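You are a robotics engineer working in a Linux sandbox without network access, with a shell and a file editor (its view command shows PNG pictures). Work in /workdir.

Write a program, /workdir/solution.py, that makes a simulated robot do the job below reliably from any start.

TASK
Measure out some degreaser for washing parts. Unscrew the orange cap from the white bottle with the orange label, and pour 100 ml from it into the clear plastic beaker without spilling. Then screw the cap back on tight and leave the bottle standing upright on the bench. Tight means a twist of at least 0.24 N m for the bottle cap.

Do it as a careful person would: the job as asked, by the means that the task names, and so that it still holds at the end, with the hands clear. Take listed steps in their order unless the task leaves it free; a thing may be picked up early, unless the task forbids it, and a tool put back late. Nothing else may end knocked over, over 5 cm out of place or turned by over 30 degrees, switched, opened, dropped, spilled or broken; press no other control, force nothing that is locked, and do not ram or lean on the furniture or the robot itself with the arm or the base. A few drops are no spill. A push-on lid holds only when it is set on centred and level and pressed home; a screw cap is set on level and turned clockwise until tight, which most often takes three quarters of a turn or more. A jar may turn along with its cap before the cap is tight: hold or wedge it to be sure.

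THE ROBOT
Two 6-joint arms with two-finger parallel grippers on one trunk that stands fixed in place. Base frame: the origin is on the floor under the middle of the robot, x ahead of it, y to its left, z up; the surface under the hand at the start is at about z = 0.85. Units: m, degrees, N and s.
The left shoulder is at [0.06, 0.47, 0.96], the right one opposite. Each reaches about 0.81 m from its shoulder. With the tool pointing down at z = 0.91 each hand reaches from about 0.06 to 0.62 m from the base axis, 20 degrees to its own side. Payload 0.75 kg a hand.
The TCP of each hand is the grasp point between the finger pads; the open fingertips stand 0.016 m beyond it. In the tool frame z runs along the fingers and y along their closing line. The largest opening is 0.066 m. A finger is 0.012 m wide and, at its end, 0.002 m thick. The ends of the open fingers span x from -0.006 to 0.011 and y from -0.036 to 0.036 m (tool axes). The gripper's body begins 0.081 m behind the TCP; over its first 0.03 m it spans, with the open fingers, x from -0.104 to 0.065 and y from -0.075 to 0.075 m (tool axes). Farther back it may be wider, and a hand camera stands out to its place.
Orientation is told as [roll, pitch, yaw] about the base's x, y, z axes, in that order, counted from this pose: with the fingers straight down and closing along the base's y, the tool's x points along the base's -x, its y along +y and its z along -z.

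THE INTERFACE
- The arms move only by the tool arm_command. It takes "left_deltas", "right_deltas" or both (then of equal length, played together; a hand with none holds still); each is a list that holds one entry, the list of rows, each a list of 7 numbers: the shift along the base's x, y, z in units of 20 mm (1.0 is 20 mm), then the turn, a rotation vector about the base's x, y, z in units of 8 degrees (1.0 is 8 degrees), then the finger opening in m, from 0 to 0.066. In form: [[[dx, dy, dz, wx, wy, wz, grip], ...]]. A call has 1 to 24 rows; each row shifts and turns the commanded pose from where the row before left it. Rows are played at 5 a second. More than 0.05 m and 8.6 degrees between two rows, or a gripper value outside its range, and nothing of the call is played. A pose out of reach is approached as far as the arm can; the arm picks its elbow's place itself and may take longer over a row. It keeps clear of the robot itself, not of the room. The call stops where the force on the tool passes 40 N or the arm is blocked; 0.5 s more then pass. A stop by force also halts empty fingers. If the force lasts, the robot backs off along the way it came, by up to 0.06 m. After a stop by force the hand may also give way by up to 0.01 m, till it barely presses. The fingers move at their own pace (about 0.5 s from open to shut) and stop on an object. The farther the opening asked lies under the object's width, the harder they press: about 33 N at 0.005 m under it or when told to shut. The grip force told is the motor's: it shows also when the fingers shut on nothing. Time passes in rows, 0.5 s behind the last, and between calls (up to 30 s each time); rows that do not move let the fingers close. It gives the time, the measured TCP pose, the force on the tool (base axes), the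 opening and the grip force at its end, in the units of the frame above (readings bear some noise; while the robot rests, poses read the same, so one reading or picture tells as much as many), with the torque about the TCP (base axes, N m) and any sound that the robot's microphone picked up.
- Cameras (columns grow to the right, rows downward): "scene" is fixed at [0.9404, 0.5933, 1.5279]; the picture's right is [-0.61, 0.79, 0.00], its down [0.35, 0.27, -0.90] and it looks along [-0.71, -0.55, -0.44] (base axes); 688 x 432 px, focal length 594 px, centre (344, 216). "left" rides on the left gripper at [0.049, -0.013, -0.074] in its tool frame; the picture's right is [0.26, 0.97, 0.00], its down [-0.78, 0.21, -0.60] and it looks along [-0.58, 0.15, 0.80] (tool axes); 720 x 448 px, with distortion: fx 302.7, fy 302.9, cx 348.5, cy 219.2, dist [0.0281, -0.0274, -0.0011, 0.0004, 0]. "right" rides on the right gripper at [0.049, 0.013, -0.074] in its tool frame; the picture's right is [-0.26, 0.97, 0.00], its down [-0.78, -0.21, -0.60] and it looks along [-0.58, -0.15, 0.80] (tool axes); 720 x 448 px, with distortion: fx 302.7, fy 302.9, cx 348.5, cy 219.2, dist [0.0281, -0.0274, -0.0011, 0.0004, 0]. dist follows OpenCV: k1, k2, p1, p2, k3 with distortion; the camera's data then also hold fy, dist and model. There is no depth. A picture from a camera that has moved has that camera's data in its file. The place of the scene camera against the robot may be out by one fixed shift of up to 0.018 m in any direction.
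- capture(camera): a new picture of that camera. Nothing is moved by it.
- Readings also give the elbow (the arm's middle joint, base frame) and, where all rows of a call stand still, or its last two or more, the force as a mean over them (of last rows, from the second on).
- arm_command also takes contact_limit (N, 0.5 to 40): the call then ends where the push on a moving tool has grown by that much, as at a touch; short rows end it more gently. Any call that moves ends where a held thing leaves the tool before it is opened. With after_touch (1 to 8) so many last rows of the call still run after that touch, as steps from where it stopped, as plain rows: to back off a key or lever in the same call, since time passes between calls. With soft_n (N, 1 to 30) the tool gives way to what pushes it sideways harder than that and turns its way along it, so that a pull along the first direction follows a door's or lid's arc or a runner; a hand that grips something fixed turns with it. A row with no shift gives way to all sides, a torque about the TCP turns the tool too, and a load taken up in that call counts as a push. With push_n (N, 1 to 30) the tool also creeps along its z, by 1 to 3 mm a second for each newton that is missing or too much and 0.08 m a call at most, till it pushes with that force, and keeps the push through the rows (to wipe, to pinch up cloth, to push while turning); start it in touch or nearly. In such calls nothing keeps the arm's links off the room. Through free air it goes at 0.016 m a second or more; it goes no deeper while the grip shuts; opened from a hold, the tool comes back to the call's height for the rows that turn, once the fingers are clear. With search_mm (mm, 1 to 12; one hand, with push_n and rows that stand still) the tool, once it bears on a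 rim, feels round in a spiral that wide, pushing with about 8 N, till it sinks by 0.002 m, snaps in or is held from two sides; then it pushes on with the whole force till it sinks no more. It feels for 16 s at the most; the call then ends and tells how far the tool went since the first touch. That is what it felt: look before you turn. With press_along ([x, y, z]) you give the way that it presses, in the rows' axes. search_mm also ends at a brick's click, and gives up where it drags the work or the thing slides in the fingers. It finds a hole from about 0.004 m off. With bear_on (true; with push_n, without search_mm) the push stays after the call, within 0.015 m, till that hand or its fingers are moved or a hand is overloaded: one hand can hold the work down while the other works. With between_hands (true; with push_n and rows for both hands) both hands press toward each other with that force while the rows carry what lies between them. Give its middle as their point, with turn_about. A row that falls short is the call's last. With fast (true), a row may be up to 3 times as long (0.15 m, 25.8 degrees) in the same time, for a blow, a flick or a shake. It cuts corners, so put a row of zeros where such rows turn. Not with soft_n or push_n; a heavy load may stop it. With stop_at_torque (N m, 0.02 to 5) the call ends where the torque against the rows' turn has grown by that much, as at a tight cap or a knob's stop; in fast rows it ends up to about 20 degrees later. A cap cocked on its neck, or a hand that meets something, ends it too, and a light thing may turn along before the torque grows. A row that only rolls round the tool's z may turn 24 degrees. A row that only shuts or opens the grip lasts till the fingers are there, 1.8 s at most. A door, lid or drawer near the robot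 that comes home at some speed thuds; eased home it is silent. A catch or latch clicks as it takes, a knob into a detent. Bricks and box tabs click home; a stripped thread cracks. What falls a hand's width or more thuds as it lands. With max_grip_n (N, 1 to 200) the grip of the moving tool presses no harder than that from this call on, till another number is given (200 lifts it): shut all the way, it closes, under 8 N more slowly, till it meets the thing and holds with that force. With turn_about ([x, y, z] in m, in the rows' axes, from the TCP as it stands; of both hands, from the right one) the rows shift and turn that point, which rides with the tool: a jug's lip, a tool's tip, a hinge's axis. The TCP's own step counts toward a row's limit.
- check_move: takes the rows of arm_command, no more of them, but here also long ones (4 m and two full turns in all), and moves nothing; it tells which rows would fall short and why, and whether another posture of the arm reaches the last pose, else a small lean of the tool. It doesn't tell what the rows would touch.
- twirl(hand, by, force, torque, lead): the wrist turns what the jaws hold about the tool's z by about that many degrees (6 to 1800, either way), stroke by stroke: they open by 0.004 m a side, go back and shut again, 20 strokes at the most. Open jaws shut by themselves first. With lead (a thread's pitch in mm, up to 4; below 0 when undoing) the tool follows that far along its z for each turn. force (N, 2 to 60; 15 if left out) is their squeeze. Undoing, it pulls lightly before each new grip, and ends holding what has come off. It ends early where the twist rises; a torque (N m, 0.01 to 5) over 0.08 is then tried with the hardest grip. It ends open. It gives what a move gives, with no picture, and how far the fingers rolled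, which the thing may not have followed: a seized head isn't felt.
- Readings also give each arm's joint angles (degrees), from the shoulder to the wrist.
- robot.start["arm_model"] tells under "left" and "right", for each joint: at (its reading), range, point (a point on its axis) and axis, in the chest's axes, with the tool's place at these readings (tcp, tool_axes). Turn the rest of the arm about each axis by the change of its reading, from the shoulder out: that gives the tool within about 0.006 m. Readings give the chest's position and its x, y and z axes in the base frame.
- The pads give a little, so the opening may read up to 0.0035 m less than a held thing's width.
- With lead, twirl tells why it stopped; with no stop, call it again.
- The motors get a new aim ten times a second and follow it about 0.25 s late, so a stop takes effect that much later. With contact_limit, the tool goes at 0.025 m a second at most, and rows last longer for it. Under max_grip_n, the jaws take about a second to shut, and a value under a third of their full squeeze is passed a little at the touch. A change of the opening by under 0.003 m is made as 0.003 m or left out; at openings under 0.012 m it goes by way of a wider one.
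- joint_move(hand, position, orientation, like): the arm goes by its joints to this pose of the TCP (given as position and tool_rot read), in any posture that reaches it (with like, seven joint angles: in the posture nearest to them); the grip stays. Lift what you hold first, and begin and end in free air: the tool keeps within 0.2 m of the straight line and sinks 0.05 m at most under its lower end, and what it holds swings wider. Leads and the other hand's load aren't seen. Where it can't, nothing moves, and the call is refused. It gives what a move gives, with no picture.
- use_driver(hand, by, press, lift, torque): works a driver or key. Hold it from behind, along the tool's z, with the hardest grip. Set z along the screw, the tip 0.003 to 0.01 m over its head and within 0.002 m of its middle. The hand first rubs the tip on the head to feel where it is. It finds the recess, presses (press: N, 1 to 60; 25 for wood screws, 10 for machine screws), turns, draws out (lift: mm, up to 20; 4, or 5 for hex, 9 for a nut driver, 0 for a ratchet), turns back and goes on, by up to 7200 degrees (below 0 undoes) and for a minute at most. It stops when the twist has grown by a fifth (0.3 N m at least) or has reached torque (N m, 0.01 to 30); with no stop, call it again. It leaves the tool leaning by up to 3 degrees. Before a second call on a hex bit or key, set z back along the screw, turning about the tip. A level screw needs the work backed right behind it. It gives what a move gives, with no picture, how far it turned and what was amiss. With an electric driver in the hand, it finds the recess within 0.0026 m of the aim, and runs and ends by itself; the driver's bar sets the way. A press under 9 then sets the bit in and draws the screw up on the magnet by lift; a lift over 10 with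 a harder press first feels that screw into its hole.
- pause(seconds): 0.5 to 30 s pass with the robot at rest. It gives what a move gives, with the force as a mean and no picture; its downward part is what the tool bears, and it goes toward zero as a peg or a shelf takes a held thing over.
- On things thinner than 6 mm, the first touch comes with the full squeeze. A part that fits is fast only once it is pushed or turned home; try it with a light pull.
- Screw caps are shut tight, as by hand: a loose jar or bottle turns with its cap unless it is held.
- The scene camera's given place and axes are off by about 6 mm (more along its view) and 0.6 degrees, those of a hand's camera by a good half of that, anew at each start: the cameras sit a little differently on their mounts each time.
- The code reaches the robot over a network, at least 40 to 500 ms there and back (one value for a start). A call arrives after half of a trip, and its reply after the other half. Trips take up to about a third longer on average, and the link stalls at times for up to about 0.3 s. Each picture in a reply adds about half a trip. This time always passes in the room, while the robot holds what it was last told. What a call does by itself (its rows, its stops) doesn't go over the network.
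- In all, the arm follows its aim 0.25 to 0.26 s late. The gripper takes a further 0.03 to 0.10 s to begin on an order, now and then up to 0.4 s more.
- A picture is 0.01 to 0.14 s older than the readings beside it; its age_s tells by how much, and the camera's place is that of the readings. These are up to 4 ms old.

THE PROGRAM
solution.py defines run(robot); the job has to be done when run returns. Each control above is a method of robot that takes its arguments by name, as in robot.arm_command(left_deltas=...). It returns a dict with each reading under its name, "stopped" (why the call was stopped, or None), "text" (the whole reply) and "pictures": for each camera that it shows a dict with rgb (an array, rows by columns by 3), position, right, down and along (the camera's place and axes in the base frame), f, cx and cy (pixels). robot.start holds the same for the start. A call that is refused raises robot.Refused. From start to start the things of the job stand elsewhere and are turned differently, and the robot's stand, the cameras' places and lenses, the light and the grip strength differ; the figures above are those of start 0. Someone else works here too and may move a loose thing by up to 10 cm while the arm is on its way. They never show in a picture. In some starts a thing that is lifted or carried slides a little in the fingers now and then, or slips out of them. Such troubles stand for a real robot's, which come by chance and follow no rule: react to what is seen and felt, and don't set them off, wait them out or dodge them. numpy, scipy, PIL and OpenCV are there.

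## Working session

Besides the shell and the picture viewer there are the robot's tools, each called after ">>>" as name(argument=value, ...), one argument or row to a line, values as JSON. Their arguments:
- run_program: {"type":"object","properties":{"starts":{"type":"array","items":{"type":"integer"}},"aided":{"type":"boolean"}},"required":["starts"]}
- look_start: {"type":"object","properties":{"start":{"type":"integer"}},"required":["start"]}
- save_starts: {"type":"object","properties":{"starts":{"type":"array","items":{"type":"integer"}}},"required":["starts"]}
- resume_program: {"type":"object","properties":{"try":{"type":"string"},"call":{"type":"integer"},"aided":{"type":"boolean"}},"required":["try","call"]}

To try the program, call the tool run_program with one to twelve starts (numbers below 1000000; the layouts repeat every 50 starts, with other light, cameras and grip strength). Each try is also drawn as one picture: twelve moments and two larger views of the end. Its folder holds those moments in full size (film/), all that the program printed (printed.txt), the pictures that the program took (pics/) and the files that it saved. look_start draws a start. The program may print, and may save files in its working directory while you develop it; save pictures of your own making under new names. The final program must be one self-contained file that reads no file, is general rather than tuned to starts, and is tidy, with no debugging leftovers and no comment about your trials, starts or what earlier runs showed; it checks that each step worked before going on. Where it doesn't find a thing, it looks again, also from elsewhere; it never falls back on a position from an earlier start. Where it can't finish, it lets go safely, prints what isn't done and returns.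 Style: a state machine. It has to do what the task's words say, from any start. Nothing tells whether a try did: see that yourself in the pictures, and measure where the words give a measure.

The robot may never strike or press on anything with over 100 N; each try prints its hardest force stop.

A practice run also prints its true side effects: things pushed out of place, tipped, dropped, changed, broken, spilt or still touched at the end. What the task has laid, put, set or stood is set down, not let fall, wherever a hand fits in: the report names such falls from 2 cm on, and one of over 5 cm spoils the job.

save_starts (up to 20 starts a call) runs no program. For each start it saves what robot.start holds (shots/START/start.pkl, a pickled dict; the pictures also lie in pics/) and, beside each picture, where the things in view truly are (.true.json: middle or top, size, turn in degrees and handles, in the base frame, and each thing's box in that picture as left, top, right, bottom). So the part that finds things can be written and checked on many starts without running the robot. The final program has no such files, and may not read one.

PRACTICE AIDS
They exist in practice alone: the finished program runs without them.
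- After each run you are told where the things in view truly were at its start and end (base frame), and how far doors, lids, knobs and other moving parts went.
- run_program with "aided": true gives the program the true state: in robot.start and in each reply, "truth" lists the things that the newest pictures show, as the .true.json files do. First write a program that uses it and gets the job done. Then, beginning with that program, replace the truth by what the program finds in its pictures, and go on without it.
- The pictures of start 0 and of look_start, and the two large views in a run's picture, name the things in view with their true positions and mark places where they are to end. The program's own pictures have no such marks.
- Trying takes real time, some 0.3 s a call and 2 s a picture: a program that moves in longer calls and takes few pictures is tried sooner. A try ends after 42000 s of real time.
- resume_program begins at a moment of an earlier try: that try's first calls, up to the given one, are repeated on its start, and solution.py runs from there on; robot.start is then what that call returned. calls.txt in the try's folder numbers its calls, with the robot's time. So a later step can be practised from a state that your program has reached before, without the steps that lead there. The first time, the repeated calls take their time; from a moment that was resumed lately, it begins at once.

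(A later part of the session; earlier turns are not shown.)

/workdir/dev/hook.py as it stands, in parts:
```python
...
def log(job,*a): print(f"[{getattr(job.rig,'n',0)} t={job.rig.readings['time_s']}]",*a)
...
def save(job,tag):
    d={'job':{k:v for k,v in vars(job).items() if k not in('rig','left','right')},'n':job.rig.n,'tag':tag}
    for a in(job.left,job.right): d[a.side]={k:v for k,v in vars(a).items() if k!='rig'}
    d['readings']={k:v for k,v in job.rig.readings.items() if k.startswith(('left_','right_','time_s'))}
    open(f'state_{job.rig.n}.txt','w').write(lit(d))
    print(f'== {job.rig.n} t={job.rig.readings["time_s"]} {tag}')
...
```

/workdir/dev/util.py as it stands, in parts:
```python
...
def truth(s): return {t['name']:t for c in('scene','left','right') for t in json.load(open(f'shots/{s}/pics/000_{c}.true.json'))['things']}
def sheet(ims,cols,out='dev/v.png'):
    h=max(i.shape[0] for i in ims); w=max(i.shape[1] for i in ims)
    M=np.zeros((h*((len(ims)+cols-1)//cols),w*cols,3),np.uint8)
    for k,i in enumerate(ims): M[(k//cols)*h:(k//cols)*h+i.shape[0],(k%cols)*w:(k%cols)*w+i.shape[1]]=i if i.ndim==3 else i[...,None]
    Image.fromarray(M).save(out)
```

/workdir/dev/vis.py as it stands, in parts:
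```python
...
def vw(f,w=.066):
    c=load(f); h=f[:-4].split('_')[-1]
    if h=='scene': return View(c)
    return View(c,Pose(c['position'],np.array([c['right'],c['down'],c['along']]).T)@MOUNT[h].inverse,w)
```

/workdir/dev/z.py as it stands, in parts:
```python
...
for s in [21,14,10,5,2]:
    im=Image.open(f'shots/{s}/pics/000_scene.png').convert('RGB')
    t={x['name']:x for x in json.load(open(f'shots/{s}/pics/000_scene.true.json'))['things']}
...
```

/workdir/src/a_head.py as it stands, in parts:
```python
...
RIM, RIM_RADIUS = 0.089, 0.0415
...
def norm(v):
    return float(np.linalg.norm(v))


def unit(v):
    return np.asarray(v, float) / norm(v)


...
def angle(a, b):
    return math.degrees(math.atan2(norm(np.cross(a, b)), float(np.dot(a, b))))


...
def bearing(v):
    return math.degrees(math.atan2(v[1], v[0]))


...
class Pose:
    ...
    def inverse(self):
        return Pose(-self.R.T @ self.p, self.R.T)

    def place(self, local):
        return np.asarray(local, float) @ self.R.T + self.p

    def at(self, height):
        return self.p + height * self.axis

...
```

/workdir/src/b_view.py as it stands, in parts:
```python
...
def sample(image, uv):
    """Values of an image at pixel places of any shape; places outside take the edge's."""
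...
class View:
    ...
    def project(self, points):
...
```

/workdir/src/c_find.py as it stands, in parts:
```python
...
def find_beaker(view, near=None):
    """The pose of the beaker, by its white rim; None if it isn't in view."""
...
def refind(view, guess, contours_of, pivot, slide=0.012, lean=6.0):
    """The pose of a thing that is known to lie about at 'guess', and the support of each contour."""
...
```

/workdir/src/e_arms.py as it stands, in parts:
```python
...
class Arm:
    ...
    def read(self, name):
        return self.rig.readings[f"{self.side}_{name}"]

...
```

```bash
cd /workdir; cat src/f_plan.py src/g_job.py
```

```text
# ---------------------------------------------------------------- planning

GRIP_HEIGHT = 0.104
NEAREST_STAND = 0.385
LEFT_REACH, LIFTING_REACH = 0.455, 0.70
POUR_GAP, STREAM_THROW = 0.028, 0.012
GAZE_RAY = (-0.14, 0.30, 1.0)
CAMERA = np.array([0.0486, -0.0129, -0.0741])
PARK = Pose([0.30, 0.45, 1.17], pointing(0, 80, -90))


def block(xs, ys, zs):
    return np.stack(np.meshgrid(*(np.linspace(a, b, math.ceil((b - a) / 0.02) + 1) for a, b in (xs, ys, zs))), -1).reshape(-1, 3)


HAND_SHAPE = np.vstack([finger(1, OPEN), finger(-1, OPEN), finger(1, OPEN) * [1, 0.8, 0.75], finger(-1, OPEN) * [1, 0.8, 0.75],
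                        block((-0.036, 0.036), (-0.075, 0.075), (-0.111, -0.07)),
                        block((-0.104, 0.065), (-0.035, 0.035), (-0.111, -0.07)),
                        block((-0.04, 0.04), (-0.045, 0.045), (-0.25, -0.111))])


def gap_to(beaker_at, points):
    """The least distance from some points to the beaker."""
    beside = np.linalg.norm(points[:, :2] - beaker_at[:2], axis=1) - RIM_RADIUS
    return float(np.hypot(np.maximum(beside, 0), np.maximum(points[:, 2] - BENCH - RIM, 0)).min())


def side_grip(place, azimuth, height=GRIP_HEIGHT, back=0.0):
    """The right tool's pose, level, at a bottle that stands at 'place'."""
    return Pose([place[0], place[1], BENCH + height] - back * heading(azimuth), pointing(azimuth, 0))


def berth(place, beaker_at):
    """(cost, azimuth) of the best way for the right hand to hold a bottle at 'place'; None if there is none."""
    straight = bearing(place - SHOULDER["right"])
    options = []
    for azimuth in straight + np.arange(-60, 41, 4):
        poses = [side_grip(place, azimuth, *at) for at in ((GRIP_HEIGHT, 0), (0.175, 0), (0.175, 0.08))]
        gap = gap_to(beaker_at, poses[0].place(HAND_SHAPE))
        ease = min(room("right", pose) for pose in poses)
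        if gap > 0.008 and ease > 4 and poses[2].at(-HAND)[0] > 0.10:
            options.append((abs(azimuth - straight + 8) / 40 + 80 * max(0.04 - gap, 0) + max(14 - ease, 0) / 8, azimuth))
    return min(options, default=None)


def stand_for(bottle_at, beaker_at, to_room, to_left):
    """(place, azimuth) where both hands can work on the bottle, clear of the beaker and of the bench's edge.

    Places are as the right arm reads them; the shifts take them to the room's and to the left arm's.
    """
    xs = np.arange(min(bottle_at[0], NEAREST_STAND - to_room[0]), 0.47, 0.012)
    options = []
    for x, y in [bottle_at[:2]] + [(x, y) for x in xs for y in np.arange(0.08, 0.25, 0.012)]:
        place = np.array([x, y, BENCH])
        stretch = norm((place + to_left - SHOULDER["left"])[:2]) - LEFT_REACH
        way = berth(place, beaker_at) if -0.06 < stretch < 0.02 or not options and stretch < 0 else None
        if way and norm((place - beaker_at)[:2]) > 0.12:
            distance = norm((place - bottle_at)[:2])
            strain = 80 * max(stretch, 0) + 40 * max(norm((place - SHOULDER["right"])[:2]) - LIFTING_REACH, 0)
            options.append((way[0] + 8 * distance + (distance > 0) + strain, len(options), place, way[1]))
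    if not options:
        raise Setback("no place is free where both hands reach the bottle")
    return min(options)[2:]


def holding(bottle, azimuth, held):
    """The right tool's pose that puts the held bottle at some pose."""
    axes = pointing(azimuth, 0)
    axes = swing(axes @ held.axis, bottle.axis) @ axes
    return Pose(bottle.p - axes @ held.p, axes)


def gazing(eye, point, ray, up):
    """The left tool's pose with its camera at 'eye', 'point' along 'ray' and upward toward 'up' (tool axes)."""
    def frame(ahead, above):
        side = unit(np.cross(ahead, above))
        return np.c_[unit(ahead), side, np.cross(unit(ahead), side)]

    axes = frame(np.subtract(point, eye), UP) @ frame(ray, up).T
    return Pose(eye - axes @ CAMERA, axes)


def spout(rim, azimuth, tilt, up=UP):
    """Where the bottle's mouth belongs at some tilt: over the beaker, with the bottle clear of all that is as high."""
    tilt = math.radians(tilt)
    height = POUR_GAP + MOUTH * max(math.cos(tilt), 0) + BODY_RADIUS * math.sin(tilt)
    return rim + height * up - STREAM_THROW * heading(azimuth + 90)


def tipped(mouth, azimuth, tilt, held):
    """The right tool's pose with the bottle tilted to the left and its mouth at some place."""
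    axes = pointing(azimuth, 0, -tilt)
    return Pose(mouth - axes @ held.at(MOUTH), axes)


def pour_way(rim, held):
    """The best azimuth of the right hand for pouring."""
    straight = bearing(rim - SHOULDER["right"])

    def merit(azimuth):
        poses = [tipped(spout(rim, azimuth, tilt), azimuth, tilt, held) for tilt in (0, 50, 75, 100)]
        behind = max(0.14 - min(pose.at(-HAND)[0] for pose in poses), 0)
        return min(min(room("right", pose) for pose in poses), 20) - abs(azimuth - straight + 25) / 6 - 200 * behind

    return max(straight + np.arange(-70, 11, 4), key=merit)


def lookout(point, nearest, elevation):
    """The left tool's pose for watching the beaker past the cap in its fingers."""
    straight, options = bearing(SHOULDER["left"] - point), []
    for distance in np.arange(nearest, 0.52, 0.01):
        for azimuth in straight + np.arange(-30, 31, 10):
            sight = math.cos(math.radians(elevation)) * heading(azimuth) + math.sin(math.radians(elevation)) * UP
            pose = gazing(point + distance * sight, point, GAZE_RAY, (0, 1, 0))
            ease = min(room("left", pose), room("left", pose.shifted(0.04 * UP)), 20)
            options.append((150 * distance + abs(azimuth - straight) / 10 - ease + 200 * max(0.26 - pose.p[0], 0), len(options), pose))
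    return min(options)[2]


# ---------------------------------------------------------------- the job

WRIST_END, CAP_GRIP = 165, 0.002
WATCH_RAY = (-0.25, 0.05, 1.0)
WATCHES = (((0.26, 0.34, 1.26), (0.45, 0.03, 0.93)), ((0.30, 0.20, 1.28), (0.45, -0.20, 0.90)),
           ((0.28, 0.40, 1.30), (0.45, 0.18, 0.93)), ((0.38, 0.28, 1.22), (0.42, -0.08, 0.90)))


class Job:
    """The state machine. Each state is a method that checks its own work and returns the next state.

    Each arm reads the same spot differently. Places are kept as the right arm reads them.
    """

    def __init__(self, robot):
        self.rig = Rig(robot)
        self.left, self.right = self.rig.left, self.rig.right
        self.bottle = None            # the standing bottle
        self.beaker_at = None
        self.to_room = np.zeros(3)    # from the right arm's places to the scene camera's
        self.to_left = None           # from the right arm's places to the left arm's
        self.azimuth = None           # from where the right hand holds the bottle
        self.held = None              # the bottle in the right tool's frame
        self.cap = None               # the cap in the left tool's frame, told as the bottle that it would close

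    # ------------------------------------------------------------ looking

    def watch(self, number=0):
        """Takes the left hand up and out of the way, to where it overlooks the bench."""
        eye, point = WATCHES[number]
        goal = gazing(np.array(eye), point, WATCH_RAY, (-1, 0, 0))
        if norm(goal.p - self.left.pose.p) > 0.03:
            self.left.swing_to(goal)

    def views(self):
        """Pictures to search in, from ever more places."""
        yield self.rig.scene()
        for number in range(len(WATCHES)):
            self.watch(number)
            yield self.left.look()
            if number % 2:
                yield self.rig.scene()

    def survey(self):
        self.watch()
        bottle = beaker = None
        for view in self.views():
            bottle, beaker = bottle or find_bottle(view), beaker or find_beaker(view)
            if bottle and beaker:
                self.bottle = Pose([*(bottle.at(CAP_MIDDLE) - self.to_room)[:2], BENCH])
                self.beaker_at = beaker.at(RIM) - self.to_room
                self.watch()
                return self.approach
        raise Setback("the bottle is not to be seen" if bottle is None else "the beaker is not to be seen")

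    def check_beaker(self):
        """Looks where the beaker stands now, measured from the bottle. If it is hidden, it is taken to have stayed."""
        for look in (self.rig.scene, self.left.look):
            view = look()
            bottle, beaker = find_bottle(view), find_beaker(view, self.beaker_at)
            shift = self.to_room
            if bottle and norm((bottle.at(CAP_MIDDLE) - self.bottle.at(CAP_MIDDLE))[:2]) < 0.06:
                shift = (bottle.at(CAP_MIDDLE) - self.bottle.at(CAP_MIDDLE)) * [1, 1, 0]
            if not view.on_hand:
                self.beaker_at, self.to_room = self.beaker_at + self.to_room - shift, shift
            if beaker:
                self.beaker_at = beaker.at(RIM) - shift
                return

    # ------------------------------------------------------------ taking the bottle

    def hover(self, azimuth, height, back, within):
        """Brings the right hand to a place by the bottle and looks. Returns how far the cap was from where it was thought."""
        cap = self.bottle.at(CAP_MIDDLE)
        goal = side_grip(cap, azimuth, cap[2] - BENCH - CAP_MIDDLE + height, back)
        self.right.go(goal.turned(swing(UP, self.bottle.axis)), 0.02 if back else 0.01, within, 6)
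        seen = track_bottle(self.right.look(), self.bottle)
        if seen is None:
            raise Setback("the right hand does not see the bottle")
        self.bottle = seen if back < 0.1 else Pose(seen.at(CAP_MIDDLE) - CAP_MIDDLE * UP)
        return norm(seen.at(CAP_MIDDLE) - cap)

    def approach(self):
        if self.right.read("joint angles")[5] > 0:
            self.right.swing_to(Pose([0.42, -0.27, 1.11], pointing(28, 0)))
        straight = bearing(self.bottle.p - SHOULDER["right"]) - 8
        self.right.go(side_grip(self.bottle.p, straight, 0.245, 0.2), 0.04, 0.02)
        self.hover(straight, 0.18, 0.2, 0.008)
        return self.straddle if self.hover(self.choose_way(), 0.175, 0.08, 0.004) < 0.025 else self.approach

    def choose_way(self):
        self.check_beaker()
        way = berth(self.bottle.p, self.beaker_at)
        if way is None:
            raise Setback("the right hand has no way to the bottle")
        return way[1]

    def straddle(self):
        """The bottle is as wide as the open fingers, so they go round its neck and slide down over the shoulder."""
        self.azimuth = self.choose_way()
        if self.hover(self.azimuth, 0.175, 0.08, 0.004) > 0.012:
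            return self.approach
        self.hover(self.azimuth, 0.170, 0.0, 0.003)
        for _ in range(3):
            if self.hover(self.azimuth, 0.150, 0.0, 0.0015) < 0.002:
                break
        return self.grasp

    def grasp(self):
        start, neck = self.right.pose, self.bottle.at(0.150)
        for drop in (0.023, 0.150 - GRIP_HEIGHT):
            self.right.go(Pose(neck - drop * UP, start.R), 0.005, 0.003, 3)
        self.right.grip(0.0)
        self.held = Pose([GRIP_HEIGHT, 0, 0], turn([0, -90, 0]))
        self.check_hold()
        self.bottle = self.right.pose @ self.held
        return self.bring

    def check_hold(self):
        """Sees whether and how the bottle lies in the right hand."""
        if not 0.056 < self.right.width < 0.0655:
            raise Setback("the bottle is not in the right hand")
        view = self.right.look()
        seen, (top, white) = refind(view, view.tool @ self.held, closed_bottle if self.cap is None else open_bottle, 0.15)
        if white > 0.4:
            self.held = view.tool.inverse @ seen

    def clearance(self, tool):
        """How far the right hand and the bottle in it would be from the beaker."""
        return gap_to(self.beaker_at, tool.place(np.vstack([HAND_SHAPE, self.held.place(surface(BODY))])))

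    def lift(self):
        """Takes the bottle off the bench. Far out the shoulder is too weak for that, so the bottle is slid in first."""
        arm, height = self.right, self.right.pose.p[2]
        for _ in range(7):
            outward = (arm.pose.p - SHOULDER["right"]) * [1, 1, 0]
            while norm(outward) < LIFTING_REACH + 0.025 and arm.aim.p[2] - arm.pose.p[2] < 0.06:
                if not arm.nudge(0.012 * UP, pace=0.006):
                    break
                if arm.pose.p[2] > height + 0.008:
                    return
            ways = [-0.018 * heading(bearing(outward) + off) for off in (0, -25, 25, -50, 50)]
            ways = [way for way in ways if self.clearance(arm.pose.shifted(way)) > 0.01]
            if not ways:
                break
            arm.nudge((arm.pose.p[2] + 0.035 - arm.aim.p[2]) * UP)
            arm.nudge(ways[0], pace=0.004)
        raise Setback("the right arm does not lift the bottle")

    def bring(self):
        """Stands the bottle where the left hand reaches its cap from above."""
        self.check_beaker()
        to_left = self.to_room if self.to_left is None else self.to_left
        place, azimuth = stand_for(self.bottle.p, self.beaker_at, self.to_room, to_left)
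        shift = (place - self.bottle.p) * [1, 1, 0]
        if norm(shift) > 0.005:
            self.lift()
            self.bottle = self.bottle.turned(turn((azimuth - self.azimuth) * UP)).shifted(shift)
            self.azimuth = azimuth
            start, goal = self.right.pose, holding(self.bottle.shifted(0.02 * UP), azimuth, self.held)
            if min(map(self.clearance, between(start, goal, 8))) < 0.012:
                goal = goal.shifted(0.09 * UP)
                self.right.go(start.shifted(0.10 * UP), 0.01, 0.008)
            self.right.go(goal, 0.015, 0.008)
            self.set_down()
        return self.centre

    def set_down(self):
        """Lowers the bottle at its stand till the bench bears it, and lets it settle upright."""
        self.check_hold()
        goal = holding(self.bottle, self.azimuth, self.held)
        self.right.go(goal.shifted(0.014 * UP), 0.008, 0.005)
        heights = [self.right.pose.p[2]]
        while len(heights) < 3 or heights[-3] - heights[-1] > 0.002 or self.right.aim.p[2] > heights[-1] + 0.012:
            if len(heights) > 25:
                raise Setback("the bottle does not come down on the bench")
            self.right.nudge(-0.005 * UP, pace=0.005)
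            heights.append(self.right.pose.p[2])
        self.right.grip(OPEN)
        self.right.grip(0.0)
        self.check_hold()
        self.bottle = self.right.pose @ self.held

    # ------------------------------------------------------------ taking the cap off

    def in_line(self, bottle, height):
        """The left tool's pose on the bottle's axis at some height, rolled as it is now."""
        now = self.left.pose
        return Pose(bottle.at(height), swing(now.axis, -bottle.axis) @ now.R)

    def sight_cap(self, guess):
        seen = track_bottle(self.left.look(), guess)
        if seen is None:
            raise Setback("the left hand does not see the cap")
        return seen

    def centre(self):
        """Brings the open left hand over the cap."""
        place = np.r_[(self.bottle.p + (self.to_room if self.to_left is None else self.to_left))[:2], BENCH]
        above = place + (CAP_TOP + 0.075) * UP - 0.02 * heading(bearing(place - SHOULDER["left"]))
        self.left.go(Pose(above, pointing(bearing(place - SHOULDER["left"]), 82)), 0.03, 0.01)
        seen = self.sight_cap(Pose(place))
        known, self.to_left = self.to_left is not None, seen.at(CAP_TOP) - CAP_TOP * UP - self.bottle.p
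        if not known and room("left", self.in_line(seen, CAP_TOP + 0.04)) < 12:
            return self.bring
        self.left.go(self.in_line(seen, CAP_TOP + 0.04), 0.015, 0.004)
        return self.unscrew

    def take_cap(self, wrist):
        """Shuts the left hand on the cap, along the bottle's axis and with the wrist at some angle."""
        self.left.roll(self.left.wrist - wrist)
        seen = self.sight_cap(Pose(self.bottle.p + self.to_left))
        if self.left.pose.p[2] > seen.at(CAP_TOP + 0.025)[2]:
            self.left.go(self.in_line(seen, CAP_TOP + 0.022), 0.01, 0.002)
            seen = self.sight_cap(seen)
        for _ in range(4):
            goal = self.in_line(seen, CAP_TOP + CAP_GRIP)
            if norm(goal.p - self.left.pose.p) < 0.0012 and angle(goal.axis, self.left.pose.axis) < 0.8:
                break
            self.left.go(goal, 0.006, 0.0008, 6)
            seen = self.sight_cap(seen)
        self.cap = self.left.pose.inverse @ seen
        self.left.grip(0.0)
        if not 0.026 < self.left.width < 0.037:
            raise Setback("the left hand missed the cap")

    def unscrew(self):
        self.take_cap(-WRIST_END)
        self.left.roll(-2 * WRIST_END, -0.0025, 15)
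        return None
```

```bash
cd /workdir; cat dev/hook.py dev/mk.sh dev/res.sh dev/e2.py dev/e3lib.py dev/e5.py dev/e6.py dev/vis.py dev/mont.py dev/vol.py
```

```text
# ======== dev hook
import pickle, time
np.set_printoptions(precision=4, suppress=True, linewidth=220)
TRUTH={}
_call=Rig.call
def call(self,name,**a):
    r=_call(self,name,**a); self.n=getattr(self,'n',0)+1
    if 'truth' in r: TRUTH.update({t['name']:t for t in r['truth']})
    if r.get('stopped') or 'out of reach' in r['text']: print(f'  [{self.n}] !!',name,[l for l in r['text'].split('\n') if 'stop' in l or 'reach' in l])
    return r
Rig.call=call
def tr():
    return ' '.join(f"{k[:1]}{n[-3:]}={TRUTH[n]['centre']}/{TRUTH[n]['tilt']}/{TRUTH[n]['yaw']:.0f}" for k,n in (('','degreaser bottle'),('','bottle cap'),('','wash beaker')) if n in TRUTH)
def st(arm): return f"{arm.side} p={arm.pose.p} aim-p={np.round((arm.aim.p-arm.pose.p)*1000)} w={arm.width} q={arm.read('joint angles')}"
def log(job,*a): print(f"[{getattr(job.rig,'n',0)} t={job.rig.readings['time_s']}]",*a)
def wrap(name,after=None):
    f=getattr(Job,name)
    def g(self,*a,**k):
        r=f(self,*a,**k); log(self,name,after(self,r) if after else ''); return r
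    g.__name__=name; setattr(Job,name,g)
def lit(v):
    if isinstance(v,Pose): return f'Pose({v.p.tolist()},{v.R.tolist()})'
    if isinstance(v,np.ndarray): return f'np.array({v.tolist()})'
    if isinstance(v,(np.floating,np.bool_,np.integer)): return repr(v.item())
    if isinstance(v,(list,tuple)): return '['+','.join(map(lit,v))+']'
    if isinstance(v,dict): return '{'+','.join(f'{k!r}:{lit(x)}' for k,x in v.items())+'}'
    return repr(v) if isinstance(v,(int,float,str,bool)) else 'None'
def save(job,tag):
    d={'job':{k:v for k,v in vars(job).items() if k not in('rig','left','right')},'n':job.rig.n,'tag':tag}
    for a in(job.left,job.right): d[a.side]={k:v for k,v in vars(a).items() if k!='rig'}
    d['readings']={k:v for k,v in job.rig.readings.items() if k.startswith(('left_','right_','time_s'))}
    open(f'state_{job.rig.n}.txt','w').write(lit(d))
    print(f'== {job.rig.n} t={job.rig.readings["time_s"]} {tag}')
RESUME=None
def job_for(robot):
    if RESUME: robot.start={**RESUME['readings'],**robot.start}
    j=Job(robot); j.rig.n=0
    if RESUME:
        vars(j).update(RESUME['job']); vars(j.left).update(RESUME['left']); vars(j.right).update(RESUME['right']); j.rig.n=RESUME['n']
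    return j
def states(j,first,stop=None):
    s=getattr(j,first)
    while s and s.__name__!=stop:
        s=s(); save(j,s.__name__ if s else 'end')
wrap('survey',lambda j,r:f'{j.bottle.p} {j.beaker_at} {tr()}')
wrap('hover',lambda j,r:f'err={r*1000:.1f} cap={j.bottle.at(CAP_MIDDLE)} ax={j.bottle.axis} {st(j.right)}')
wrap('check_beaker',lambda j,r:f'{j.beaker_at} to_room={j.to_room}')
wrap('check_hold',lambda j,r:f'held={j.held.at(GRIP_HEIGHT)*1000} ax={j.held.axis} {st(j.right)} {tr()}')
wrap('sight_cap',lambda j,r:f'in tool {j.left.pose.inverse.place(r.at(CAP_TOP))*1000} {j.left.pose.R.T@r.axis} cam={j.left.camera_error*1000} {j.left.camera_known:.2f} {st(j.left)}')
wrap('take_cap',lambda j,r:f'{st(j.left)} gf={j.left.read("grip_force")} {tr()}')
#!/bin/bash
cat /workdir/src/*.py "$@" > /workdir/solution.py
#!/bin/bash
# res.sh run n extra
cd /workdir; (echo -n "RESUME="; cat runs/$1_*/state_$2.txt; echo) > /tmp/res.py; cat src/*.py dev/hook.py /tmp/res.py "${@:3}" > solution.py; ls -d runs/$1_*
def run(robot):
    j=job_for(robot); states(j,'survey')
    L=j.left
    v=L.look(); log(j,'turned',st(L),tr()); save(j,'turned')
    p=L.pose
    for h in (.012,.025,.04,.055,.08):
        L.go(p.shifted(h*UP),.005,.002,3); v=L.look(); j.right.look(); log(j,'lift',h,st(L),tr()); save(j,f'lift{h}')
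def sight(j,guess):
    view=j.left.look(); hid=view.hidden.copy(); view.hidden*=0
    c,s=refind(view,view.tool@j.cap,loose_cap,CAP_MIDDLE,0.003,1.0); j.cap=view.tool.inverse@c
    view.hidden=hid; view.hide(c.place(surface(CAP)),2)
    b,s2=refind(view,guess,open_bottle,MOUTH,0.005,4)
    log(j,'cap',j.cap.at(CAP_TOP)*1000,j.cap.axis,'mouth in cap',c.inverse.place(b.at(MOUTH))*1000,c.R.T@b.axis,np.round(s+s2,2),tr())
    return b
def over(j,bottle,lift):
    cap=j.left.pose@j.cap
    return j.left.pose.turned(swing(cap.axis,bottle.axis),cap.at(CAP_MIDDLE)).shifted(bottle.at(CAP_MIDDLE+lift)-cap.at(CAP_MIDDLE))
def tq(j): return f"Tz={np.dot(j.left.read('ft_torque'),j.left.pose.axis):.2f} F={j.left.read('ft_force')} RT={j.right.read('ft_torque')[2]}"
def run(robot):
    j=job_for(robot); L,R=j.left,j.right
    j.bottle=R.pose@j.held
    L.swing_to(PARK); j.check_beaker()
    rim=np.array([*j.beaker_at[:2],j.bottle.p[2]+RIM]); az=pour_way(rim,j.held)
    up=.03*UP
    j.lift(); log(j,st(R))
    start=R.pose; over=tipped(spout(rim,az,0)+up,az,0,j.held)
    R.go(Pose([*(start.p-.03*unit(start.p-SHOULDER['right']))[:2],over.p[2]],start.R),.01,.008); j.check_hold()
    R.go(over,.015,.008); j.rig.scene(); log(j,st(R),tr())
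    foot=np.array([*(j.beaker_at+j.to_room)[:2],BENCH])
    L.swing_to(lookout(foot,.37,40)); v=L.look(); b=find_beaker(v,foot); log(j,st(L),b and (b.p,b.axis),tr())
    for t in (20,40,55):
        R.go(tipped(spout(rim,az,t)+up,az,t,j.held),.012,.008,2)
    j.check_hold(); L.look(); log(j,st(R),(R.pose@j.held).at(MOUTH),tr())
    j.rim,j.az=rim,az
    save(j,'tilted')
def run(robot):
    j=job_for(robot); L,R=j.left,j.right; rim,az=j.rim,j.az
    R.go(tipped(spout(rim,az,60)+.01*UP,az,60,j.held),.012,.005,3)
    foot=np.array([*(j.beaker_at+j.to_room)[:2],BENCH])
    for t in (60,66):
        v=L.look(); v.hide((v.tool@j.cap).place(surface(CAP))); b=find_beaker(v,foot)
        b,sb=refind(v,b,beaker,RIM,.004,4)
        g=(R.pose@j.held).shifted(b.at(RIM)-rim)
        m,s=refind(v,g,open_bottle,MOUTH,.035,6)
        off=m.at(MOUTH)-spout(b.at(RIM),az,t,b.axis)
        log(j,b.p,b.axis,np.round(sb,2),'mouth-guess',m.at(MOUTH)-g.at(MOUTH),np.round(s,2),'tilt',angle(m.axis,b.axis),'off',off,tr())
        rim=rim+(R.pose@j.held).at(MOUTH)-off-spout(rim,az,t)
        R.go(tipped(spout(rim,az,t+6),az,t+6,j.held),.008,.004,3)
    L.go(lookout(b.at(.035),.27,33),.01,.006)
    j.rim=rim; save(j,'near')
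    for t in range(72,88):
        L.look(); log(j,t,round(angle((R.pose@j.held).axis,UP),1),tr()[:36])
        if t in(75,78,81,84): R.go(tipped(spout(rim,az,t+1),az,t+1,j.held),.008,.001,1)
        else: R.roll(-1)
        j.rig.call('pause',seconds=1.5)
    R.roll(12); j.rig.call('pause',seconds=2); L.look(); j.rig.scene(); save(j,'poured')
for _f in sorted(__import__('glob').glob('/workdir/src/[a-d]_*.py')): exec(open(_f).read())
exec(open('/workdir/dev/util.py').read())
np.set_printoptions(precision=4, suppress=True, linewidth=200)
def draw(view,pose,contours,box=None,size=500,pad=12):
    uv=np.vstack([view.project(pose.place(c[0])) for c in contours if len(c[0])])
    if box is None:
        lo,hi=uv.min(0)-pad,uv.max(0)+pad; c=(lo+hi)/2; r=(hi-lo).max()/2
    else: c,r=np.array(box[:2]),box[2]
    k=size/(2*r); A=np.array([[k,0,-k*(c[0]-r)],[0,k,-k*(c[1]-r)]])
    im=cv2.warpAffine(view.rgb.astype(np.uint8),A,(size,size),flags=cv2.INTER_CUBIC)
    for p in uv: cv2.circle(im,tuple(int(round(x*16)) for x in A@[*p,1]),20,(0,255,0),-1,cv2.LINE_AA,4)
    return im
R0=np.diag([-1.,1,-1])
MOUNT={h:Pose([.0486,s*.0133,-.074],np.array([[-s*.256,.9667,0],[-.7762,-s*.2055,-.596],[-.5763,-s*.1526,.803]]).T) for h,s in (('left',-1),('right',1))}
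def vw(f,w=.066):
    c=load(f); h=f[:-4].split('_')[-1]
    if h=='scene': return View(c)
    return View(c,Pose(c['position'],np.array([c['right'],c['down'],c['along']]).T)@MOUNT[h].inverse,w)
import sys,glob
from PIL import Image, ImageDraw
# mont.py out cols scale files...
out,cols,sc=sys.argv[1],int(sys.argv[2]),float(sys.argv[3]); fs=sys.argv[4:]
w,h=int(720*sc),int(448*sc)
M=Image.new('RGB',(w*cols,h*((len(fs)+cols-1)//cols)))
for i,f in enumerate(fs):
    im=Image.open(f).convert('RGB'); im=im.resize((int(im.width*sc),int(im.height*sc)),Image.LANCZOS)
    ImageDraw.Draw(im).text((4,4),'/'.join(f.split('/')[-3::2]),fill=(0,255,0))
    M.paste(im,((i%cols)*w,(i//cols)*h))
M.save(out)
import numpy as np
s=np.linspace(0,.188,377); r=np.interp(s,[0,.002,.0021,.135,.168,.188],[0,0,.033,.033,.013,.013])
def V(th,head=0):
    t=np.radians(th)
    # liquid where z*cos - x*sin <= level ; x toward the low side
    lev=.188*np.cos(t)-.013*np.sin(t)+head
    x0=np.clip((s*np.cos(t)-lev)/np.sin(t)/np.maximum(r,1e-9),-1,1)
    return np.trapezoid(r*r*(np.arccos(x0)-x0*np.sqrt(1-x0*x0)),s)*1e6
for th in (10,30,40,50,55,60,65,70,72,74,76,78,80,82,84,86,88,90,95): print(th,round(V(th)),round(V(th,.002)))
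```

```bash
cd /workdir; cat dev/util.py; ls runs/031_start0/pics | head -80; cut -c1-250 runs/031_start0/printed.txt; cat runs/031_start0/pics/264_left.json; ls runs/031_start0
```

```text
import json,glob,pickle,numpy as np,cv2
from PIL import Image
def load(f):
    c=json.load(open(f[:-4]+'.json'))
    c={k:(np.array(v) if isinstance(v,list) else v) for k,v in c.items()}
    c['rgb']=np.array(Image.open(f).convert('RGB')); return c
def truth(s): return {t['name']:t for c in('scene','left','right') for t in json.load(open(f'shots/{s}/pics/000_{c}.true.json'))['things']}
def sheet(ims,cols,out='dev/v.png'):
    h=max(i.shape[0] for i in ims); w=max(i.shape[1] for i in ims)
    M=np.zeros((h*((len(ims)+cols-1)//cols),w*cols,3),np.uint8)
    for k,i in enumerate(ims): M[(k//cols)*h:(k//cols)*h+i.shape[0],(k%cols)*w:(k%cols)*w+i.shape[1]]=i if i.ndim==3 else i[...,None]
    Image.fromarray(M).save(out)
178_left.json
178_left.png
183_left.json
183_left.png
186_left.json
186_left.png
192_left.json
192_left.png
196_left.json
196_left.png
201_left.json
201_left.png
205_left.json
205_left.png
210_left.json
210_left.png
214_left.json
214_left.png
218_left.json
218_left.png
223_left.json
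223_left.png
227_left.json
227_left.png
231_left.json
231_left.png
236_left.json
236_left.png
240_left.json
240_left.png
245_left.json
245_left.png
249_left.json
249_left.png
253_left.json
253_left.png
258_left.json
258_left.png
264_left.json
264_left.png
265_scene.json
265_scene.png
[150 t=195.3] [ 0.5108 -0.169   0.8406] [-0.0009 -0.0593  0.9982] [1.  0.8] mouth-guess [ 0.0028 -0.0102 -0.0026] [0.98 0.82 0.68] tilt 60.83667692897101 off [ 0.0022 -0.0012  0.0047] tle=[0.522, -0.275, 1.053]/60/6 cap=[0.357, -0.024, 1.046]/35/112 
[153 t=199.0] [ 0.511  -0.1692  0.8404] [-0.0009 -0.0585  0.9983] [1.   0.82] mouth-guess [-0.005 -0.     0.003] [0.95 0.77 0.44] tilt 63.635485444773956 off [-0.0041  0.0078  0.0056] tle=[0.521, -0.278, 1.042]/65/6 cap=[0.357, -0.024, 1.046]/35/112 
== 156 t=205.6 near
[158 t=206.9] 72 72.6 tle=[0.526, -0.291, 1.029]/72/6 cap=
[162 t=212.1] 73 73.5 tle=[0.526, -0.291, 1.028]/73/6 cap=
[166 t=217.3] 74 74.6 tle=[0.525, -0.292, 1.027]/74/6 cap=
[170 t=222.6] 75 76.0 tle=[0.525, -0.292, 1.026]/75/6 cap=
[174 t=227.8] 76 76.5 tle=[0.525, -0.294, 1.025]/76/6 cap=
[178 t=232.9] 77 77.3 tle=[0.526, -0.293, 1.025]/76/6 cap=
[182 t=238.2] 78 78.6 tle=[0.526, -0.293, 1.025]/78/6 cap=
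[186 t=243.3] 79 79.7 tle=[0.526, -0.292, 1.024]/79/6 cap=
[190 t=248.6] 80 80.4 tle=[0.526, -0.292, 1.023]/79/6 cap=
[194 t=253.7] 81 81.5 tle=[0.526, -0.293, 1.023]/81/6 cap=
[198 t=259.0] 82 82.5 tle=[0.527, -0.295, 1.018]/82/6 cap=
[202 t=264.1] 83 83.7 tle=[0.527, -0.295, 1.017]/83/6 cap=
[206 t=269.4] 84 85.0 tle=[0.527, -0.295, 1.017]/84/7 cap=
[210 t=274.5] 85 85.4 tle=[0.526, -0.296, 1.014]/85/6 cap=
[214 t=279.7] 86 86.6 tle=[0.526, -0.297, 1.013]/86/6 cap=
[218 t=284.9] 87 87.6 tle=[0.526, -0.296, 1.013]/87/6 cap=
== 225 t=294.2 poured
{"position": [0.3802, 0.0131, 1.0135], "right": [0.624, -0.4434, 0.6434], "down": [-0.7813, -0.3677, 0.5044], "along": [0.013, -0.8175, -0.5758], "f": 302.7, "cx": 348.5, "cy": 219.2, "fy": 302.9, "dist": [0.0281, -0.0274, -0.0011, 0.0004, 0], "model": "radial", "age_s": 0.129}calls.txt
film
film.png
pics
printed.txt
solution.py
state_156.txt
state_225.txt
```

```bash
cd /workdir; python -c "
from PIL import Image
a=Image.open('runs/031_start0/pics/264_left.png'); a.resize((1440,896),Image.LANCZOS).save('dev/v.png')"
```

```text
(no output)
```

View /workdir/dev/v.png

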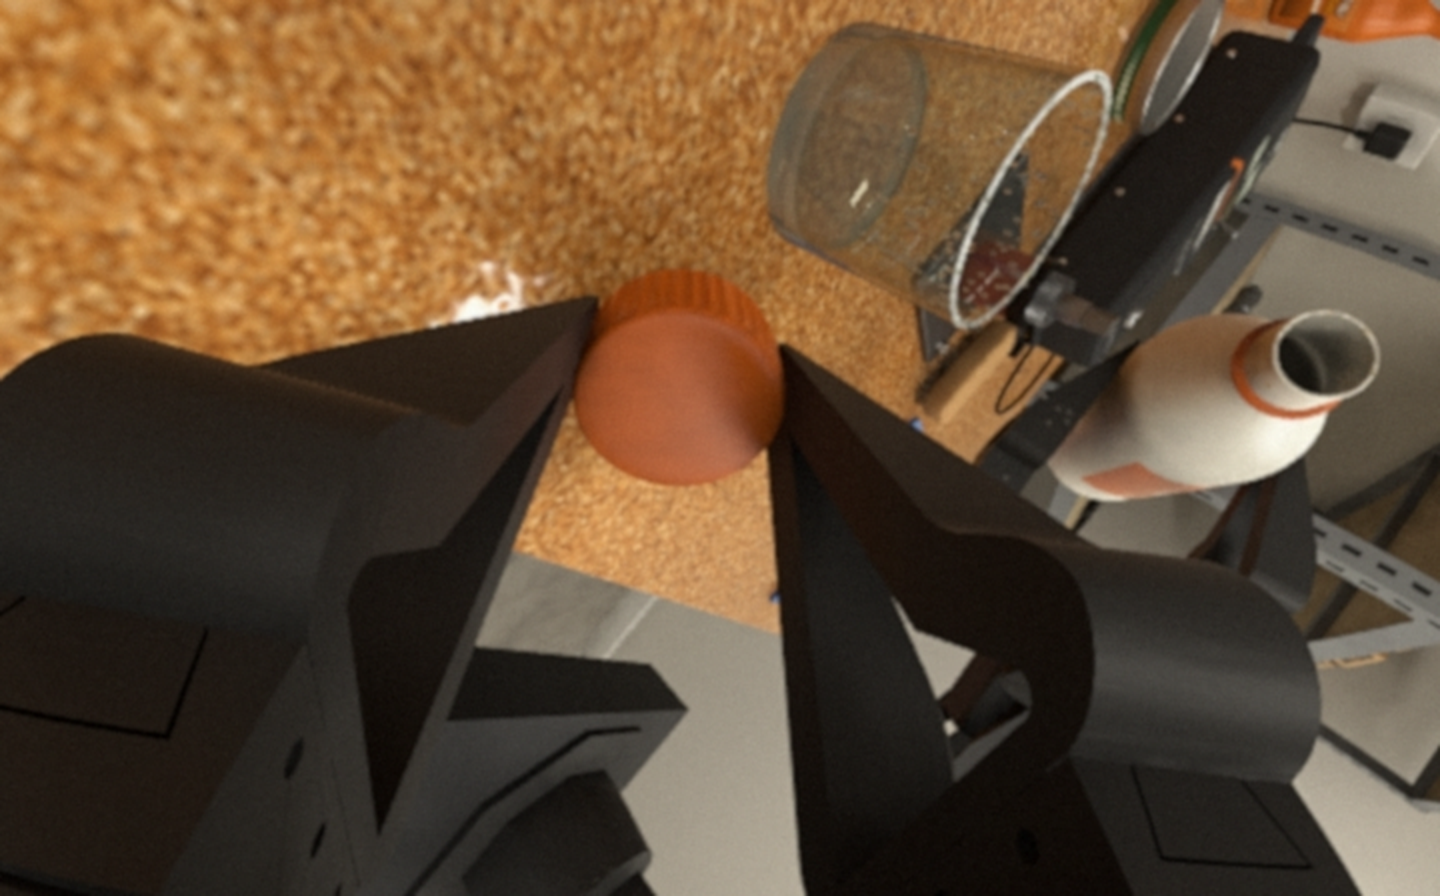

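```bash
cd /workdir; cat > dev/t.py <<'E'
exec(open('dev/vis.py').read())
def upright(v,b,size=520,half=.075):
    c=b.at(.045); s=unit(c-v.eye); side=unit(np.cross(s,b.axis)); up=np.cross(side,s)
    g=np.linspace(-half,half,size); X,Y=np.meshgrid(g,-g)
    uv=v.project(c+X[...,None]*side+Y[...,None]*up).astype(np.float32)
    return cv2.remap(v.rgb,uv,None,cv2.INTER_CUBIC)
ims=[]
for n in (223,245,264):
    v=vw(f'runs/031_start0/pics/{n}_left.png',.032)
    b=find_beaker(v,np.array([.51,-.17,.85])); b,s=refind(v,b,beaker,RIM,.004,4); print(b.p,b.axis,s,norm(b.p-v.eye),90-angle(v.eye-b.p,b.axis))
    ims.append(upright(v,b))
d=[np.clip(128+3*(i-ims[0]),0,255) for i in ims]
sheet([np.clip(i,0,255).astype(np.uint8) for i in ims+d],3)
E
python dev/t.py
```

```text
[ 0.5126 -0.1706  0.8402] [-0.0058 -0.069   0.9976] [0.9444444444444444, 0.6912873206568546] 0.2869807963767963 34.776065582675336
[ 0.5123 -0.1707  0.8401] [-0.0069 -0.07    0.9975] [0.9166666666666666, 0.6910219355936973] 0.2857604004054925 34.503081115688694
[ 0.5127 -0.1709  0.84  ] [-0.0064 -0.0696  0.9976] [0.9721276354458597, 0.7001329569085952] 0.28554964197686944 34.35442073759907
```

View /workdir/dev/v.png

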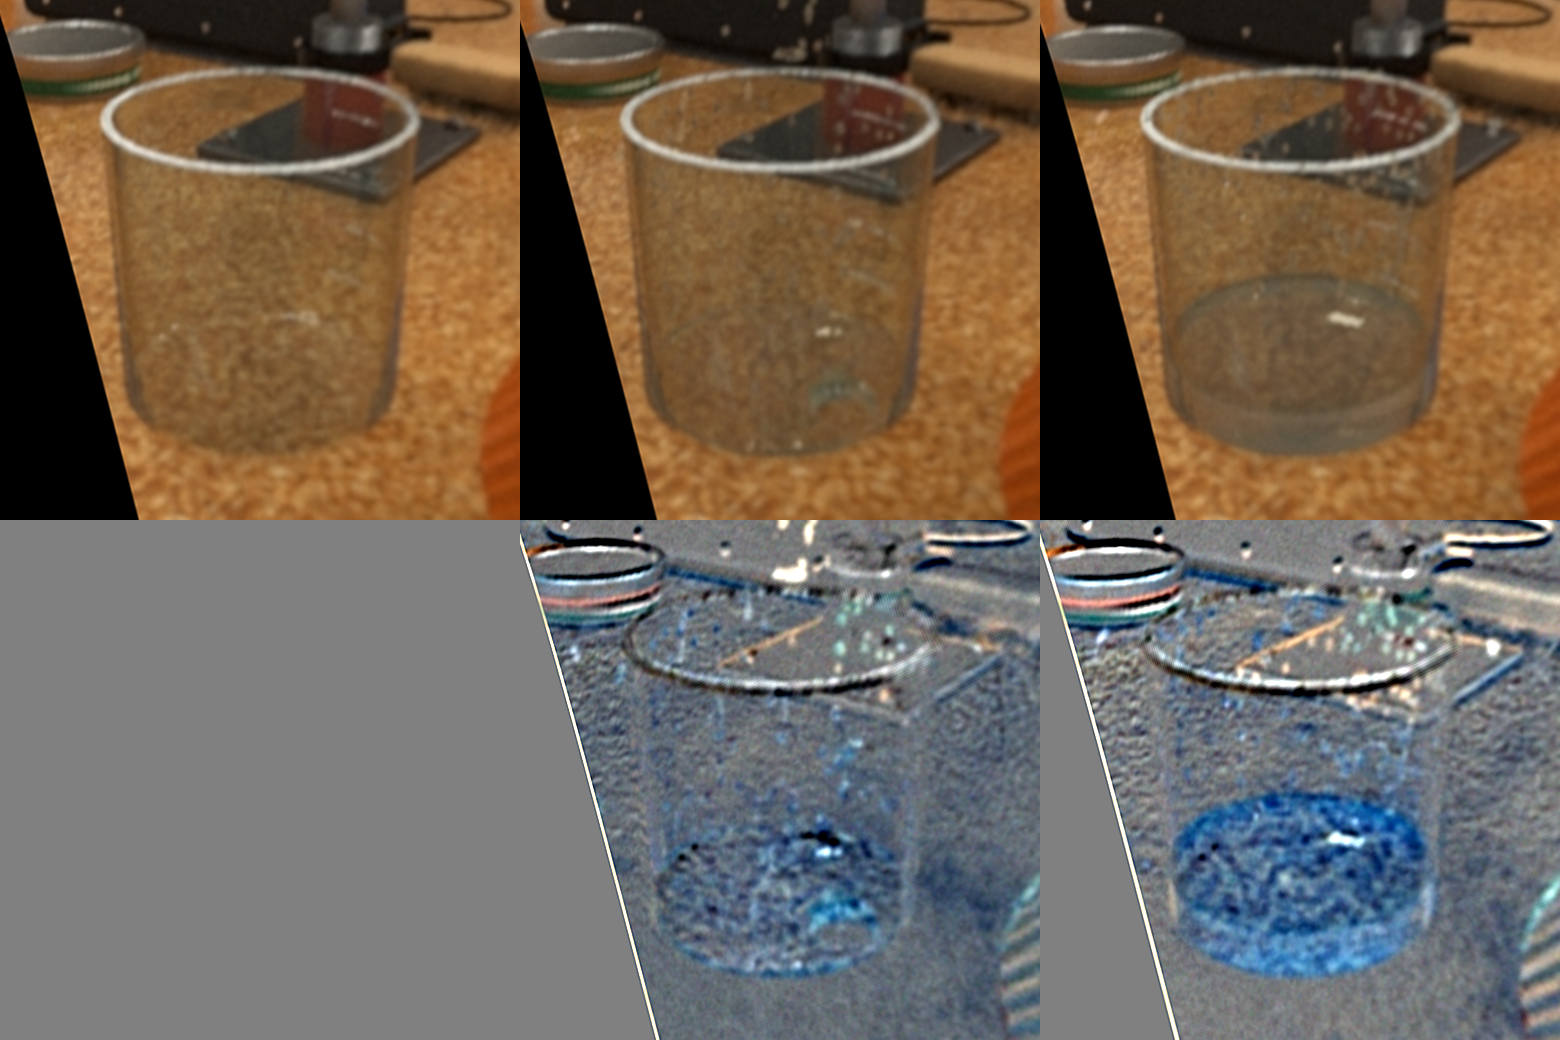

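```bash
cd /workdir; python - <<'E'
exec(open('dev/vis.py').read())
print(truth(0)['wash beaker']); print(list(truth(0)))
ims=[]
for s in range(30):
    v=vw(f'shots/{s}/pics/000_scene.png'); c=np.array(truth(s)['wash beaker']['centre']); u=v.project(c)
    im=cv2.getRectSubPix(v.rgb,(130,100),tuple(map(float,u))); im=cv2.resize(im,None,fx=2,fy=2,interpolation=cv2.INTER_CUBIC).clip(0,255).astype(np.uint8)
    cv2.putText(im,str(s),(4,18),0,.6,(0,255,0),2); ims.append(im)
sheet(ims,6)
E
```

```text
{'name': 'wash beaker', 'centre': [0.512, -0.183, 0.895], 'size': [0.086, 0.086, 0.09], 'yaw': -12.0, 'tilt': 0, 'foot_top_z': [0.85, 0.94], 'box': [380, 210, 455, 298]}
['degreaser bottle', 'wash beaker', 'bottle cap', 'test lead plug', 'lock ring']
```

View /workdir/dev/v.png

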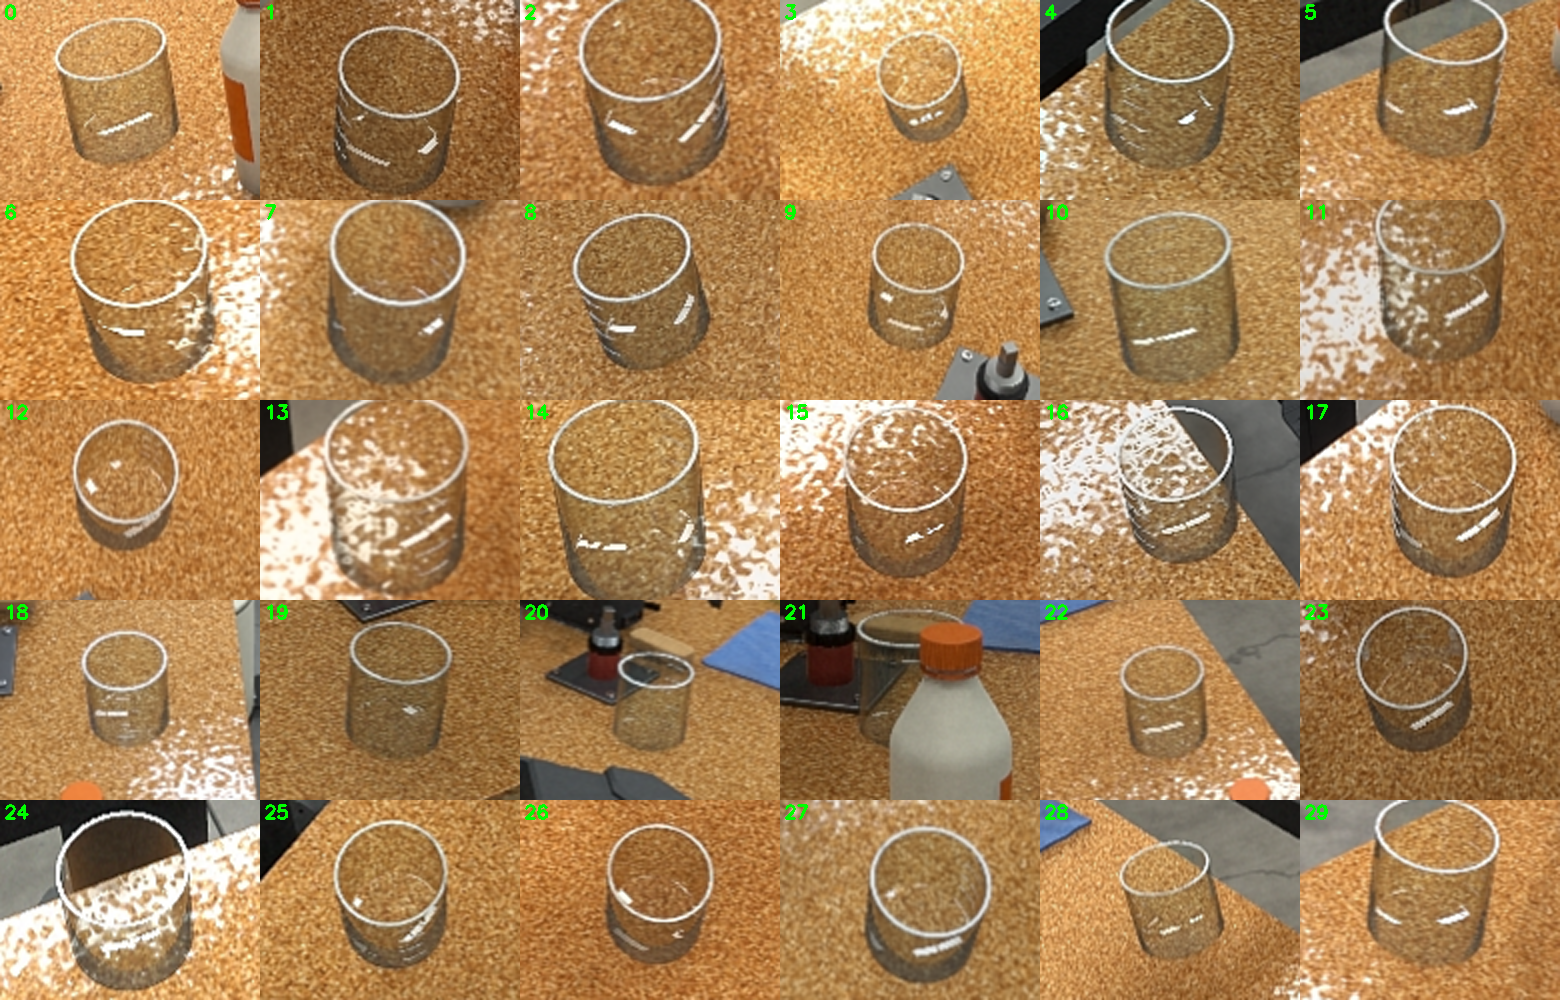

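```bash
cd /workdir; cat > dev/t.py <<'E'
exec(open('dev/vis.py').read())
import matplotlib; matplotlib.use('Agg'); import matplotlib.pyplot as plt
hs=np.arange(-.008,.07,.00025)
def wall(v,b,mid,r=.0405,span=50):
    a=np.radians(bearing(b.inverse.place(v.eye))+mid+np.arange(-span,span+1,1.))
    P=np.stack(np.broadcast_arrays(r*np.cos(a)[None],r*np.sin(a)[None],hs[:,None]),-1)
    return np.log(sample(v.smooth,v.project(b.place(P)))+15)
fig,ax=plt.subplots(2,2,figsize=(16,10))
ref=None
for n in (223,231,236,240,245,249,253,258,264):
    v=vw(f'runs/031_start0/pics/{n}_left.png',.032)
    b=find_beaker(v,np.array([.51,-.17,.85])); b,s=refind(v,b,beaker,RIM,.004,4)
    W=[wall(v,b,m) for m in (0,180)]
    if ref is None: ref=W; continue
    for k in (0,1):
        d=W[k]-ref[k]
        ax[0,k].plot(hs*1000,np.median(d[...,2]-d[...,0],1),label=n); ax[1,k].plot(hs*1000,np.median(d.mean(2),1))
for a in ax.flat: a.grid()
ax[0,0].legend(); plt.tight_layout(); plt.savefig('dev/v.png',dpi=90)
E
python dev/t.py
```

```text
Traceback (most recent call last):
  File "/workdir/dev/t.py", line 2, in <module>
    import matplotlib; matplotlib.use('Agg'); import matplotlib.pyplot as plt
    ^^^^^^^^^^^^^^^^^
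ModuleNotFoundError: No module named 'matplotlib'
```

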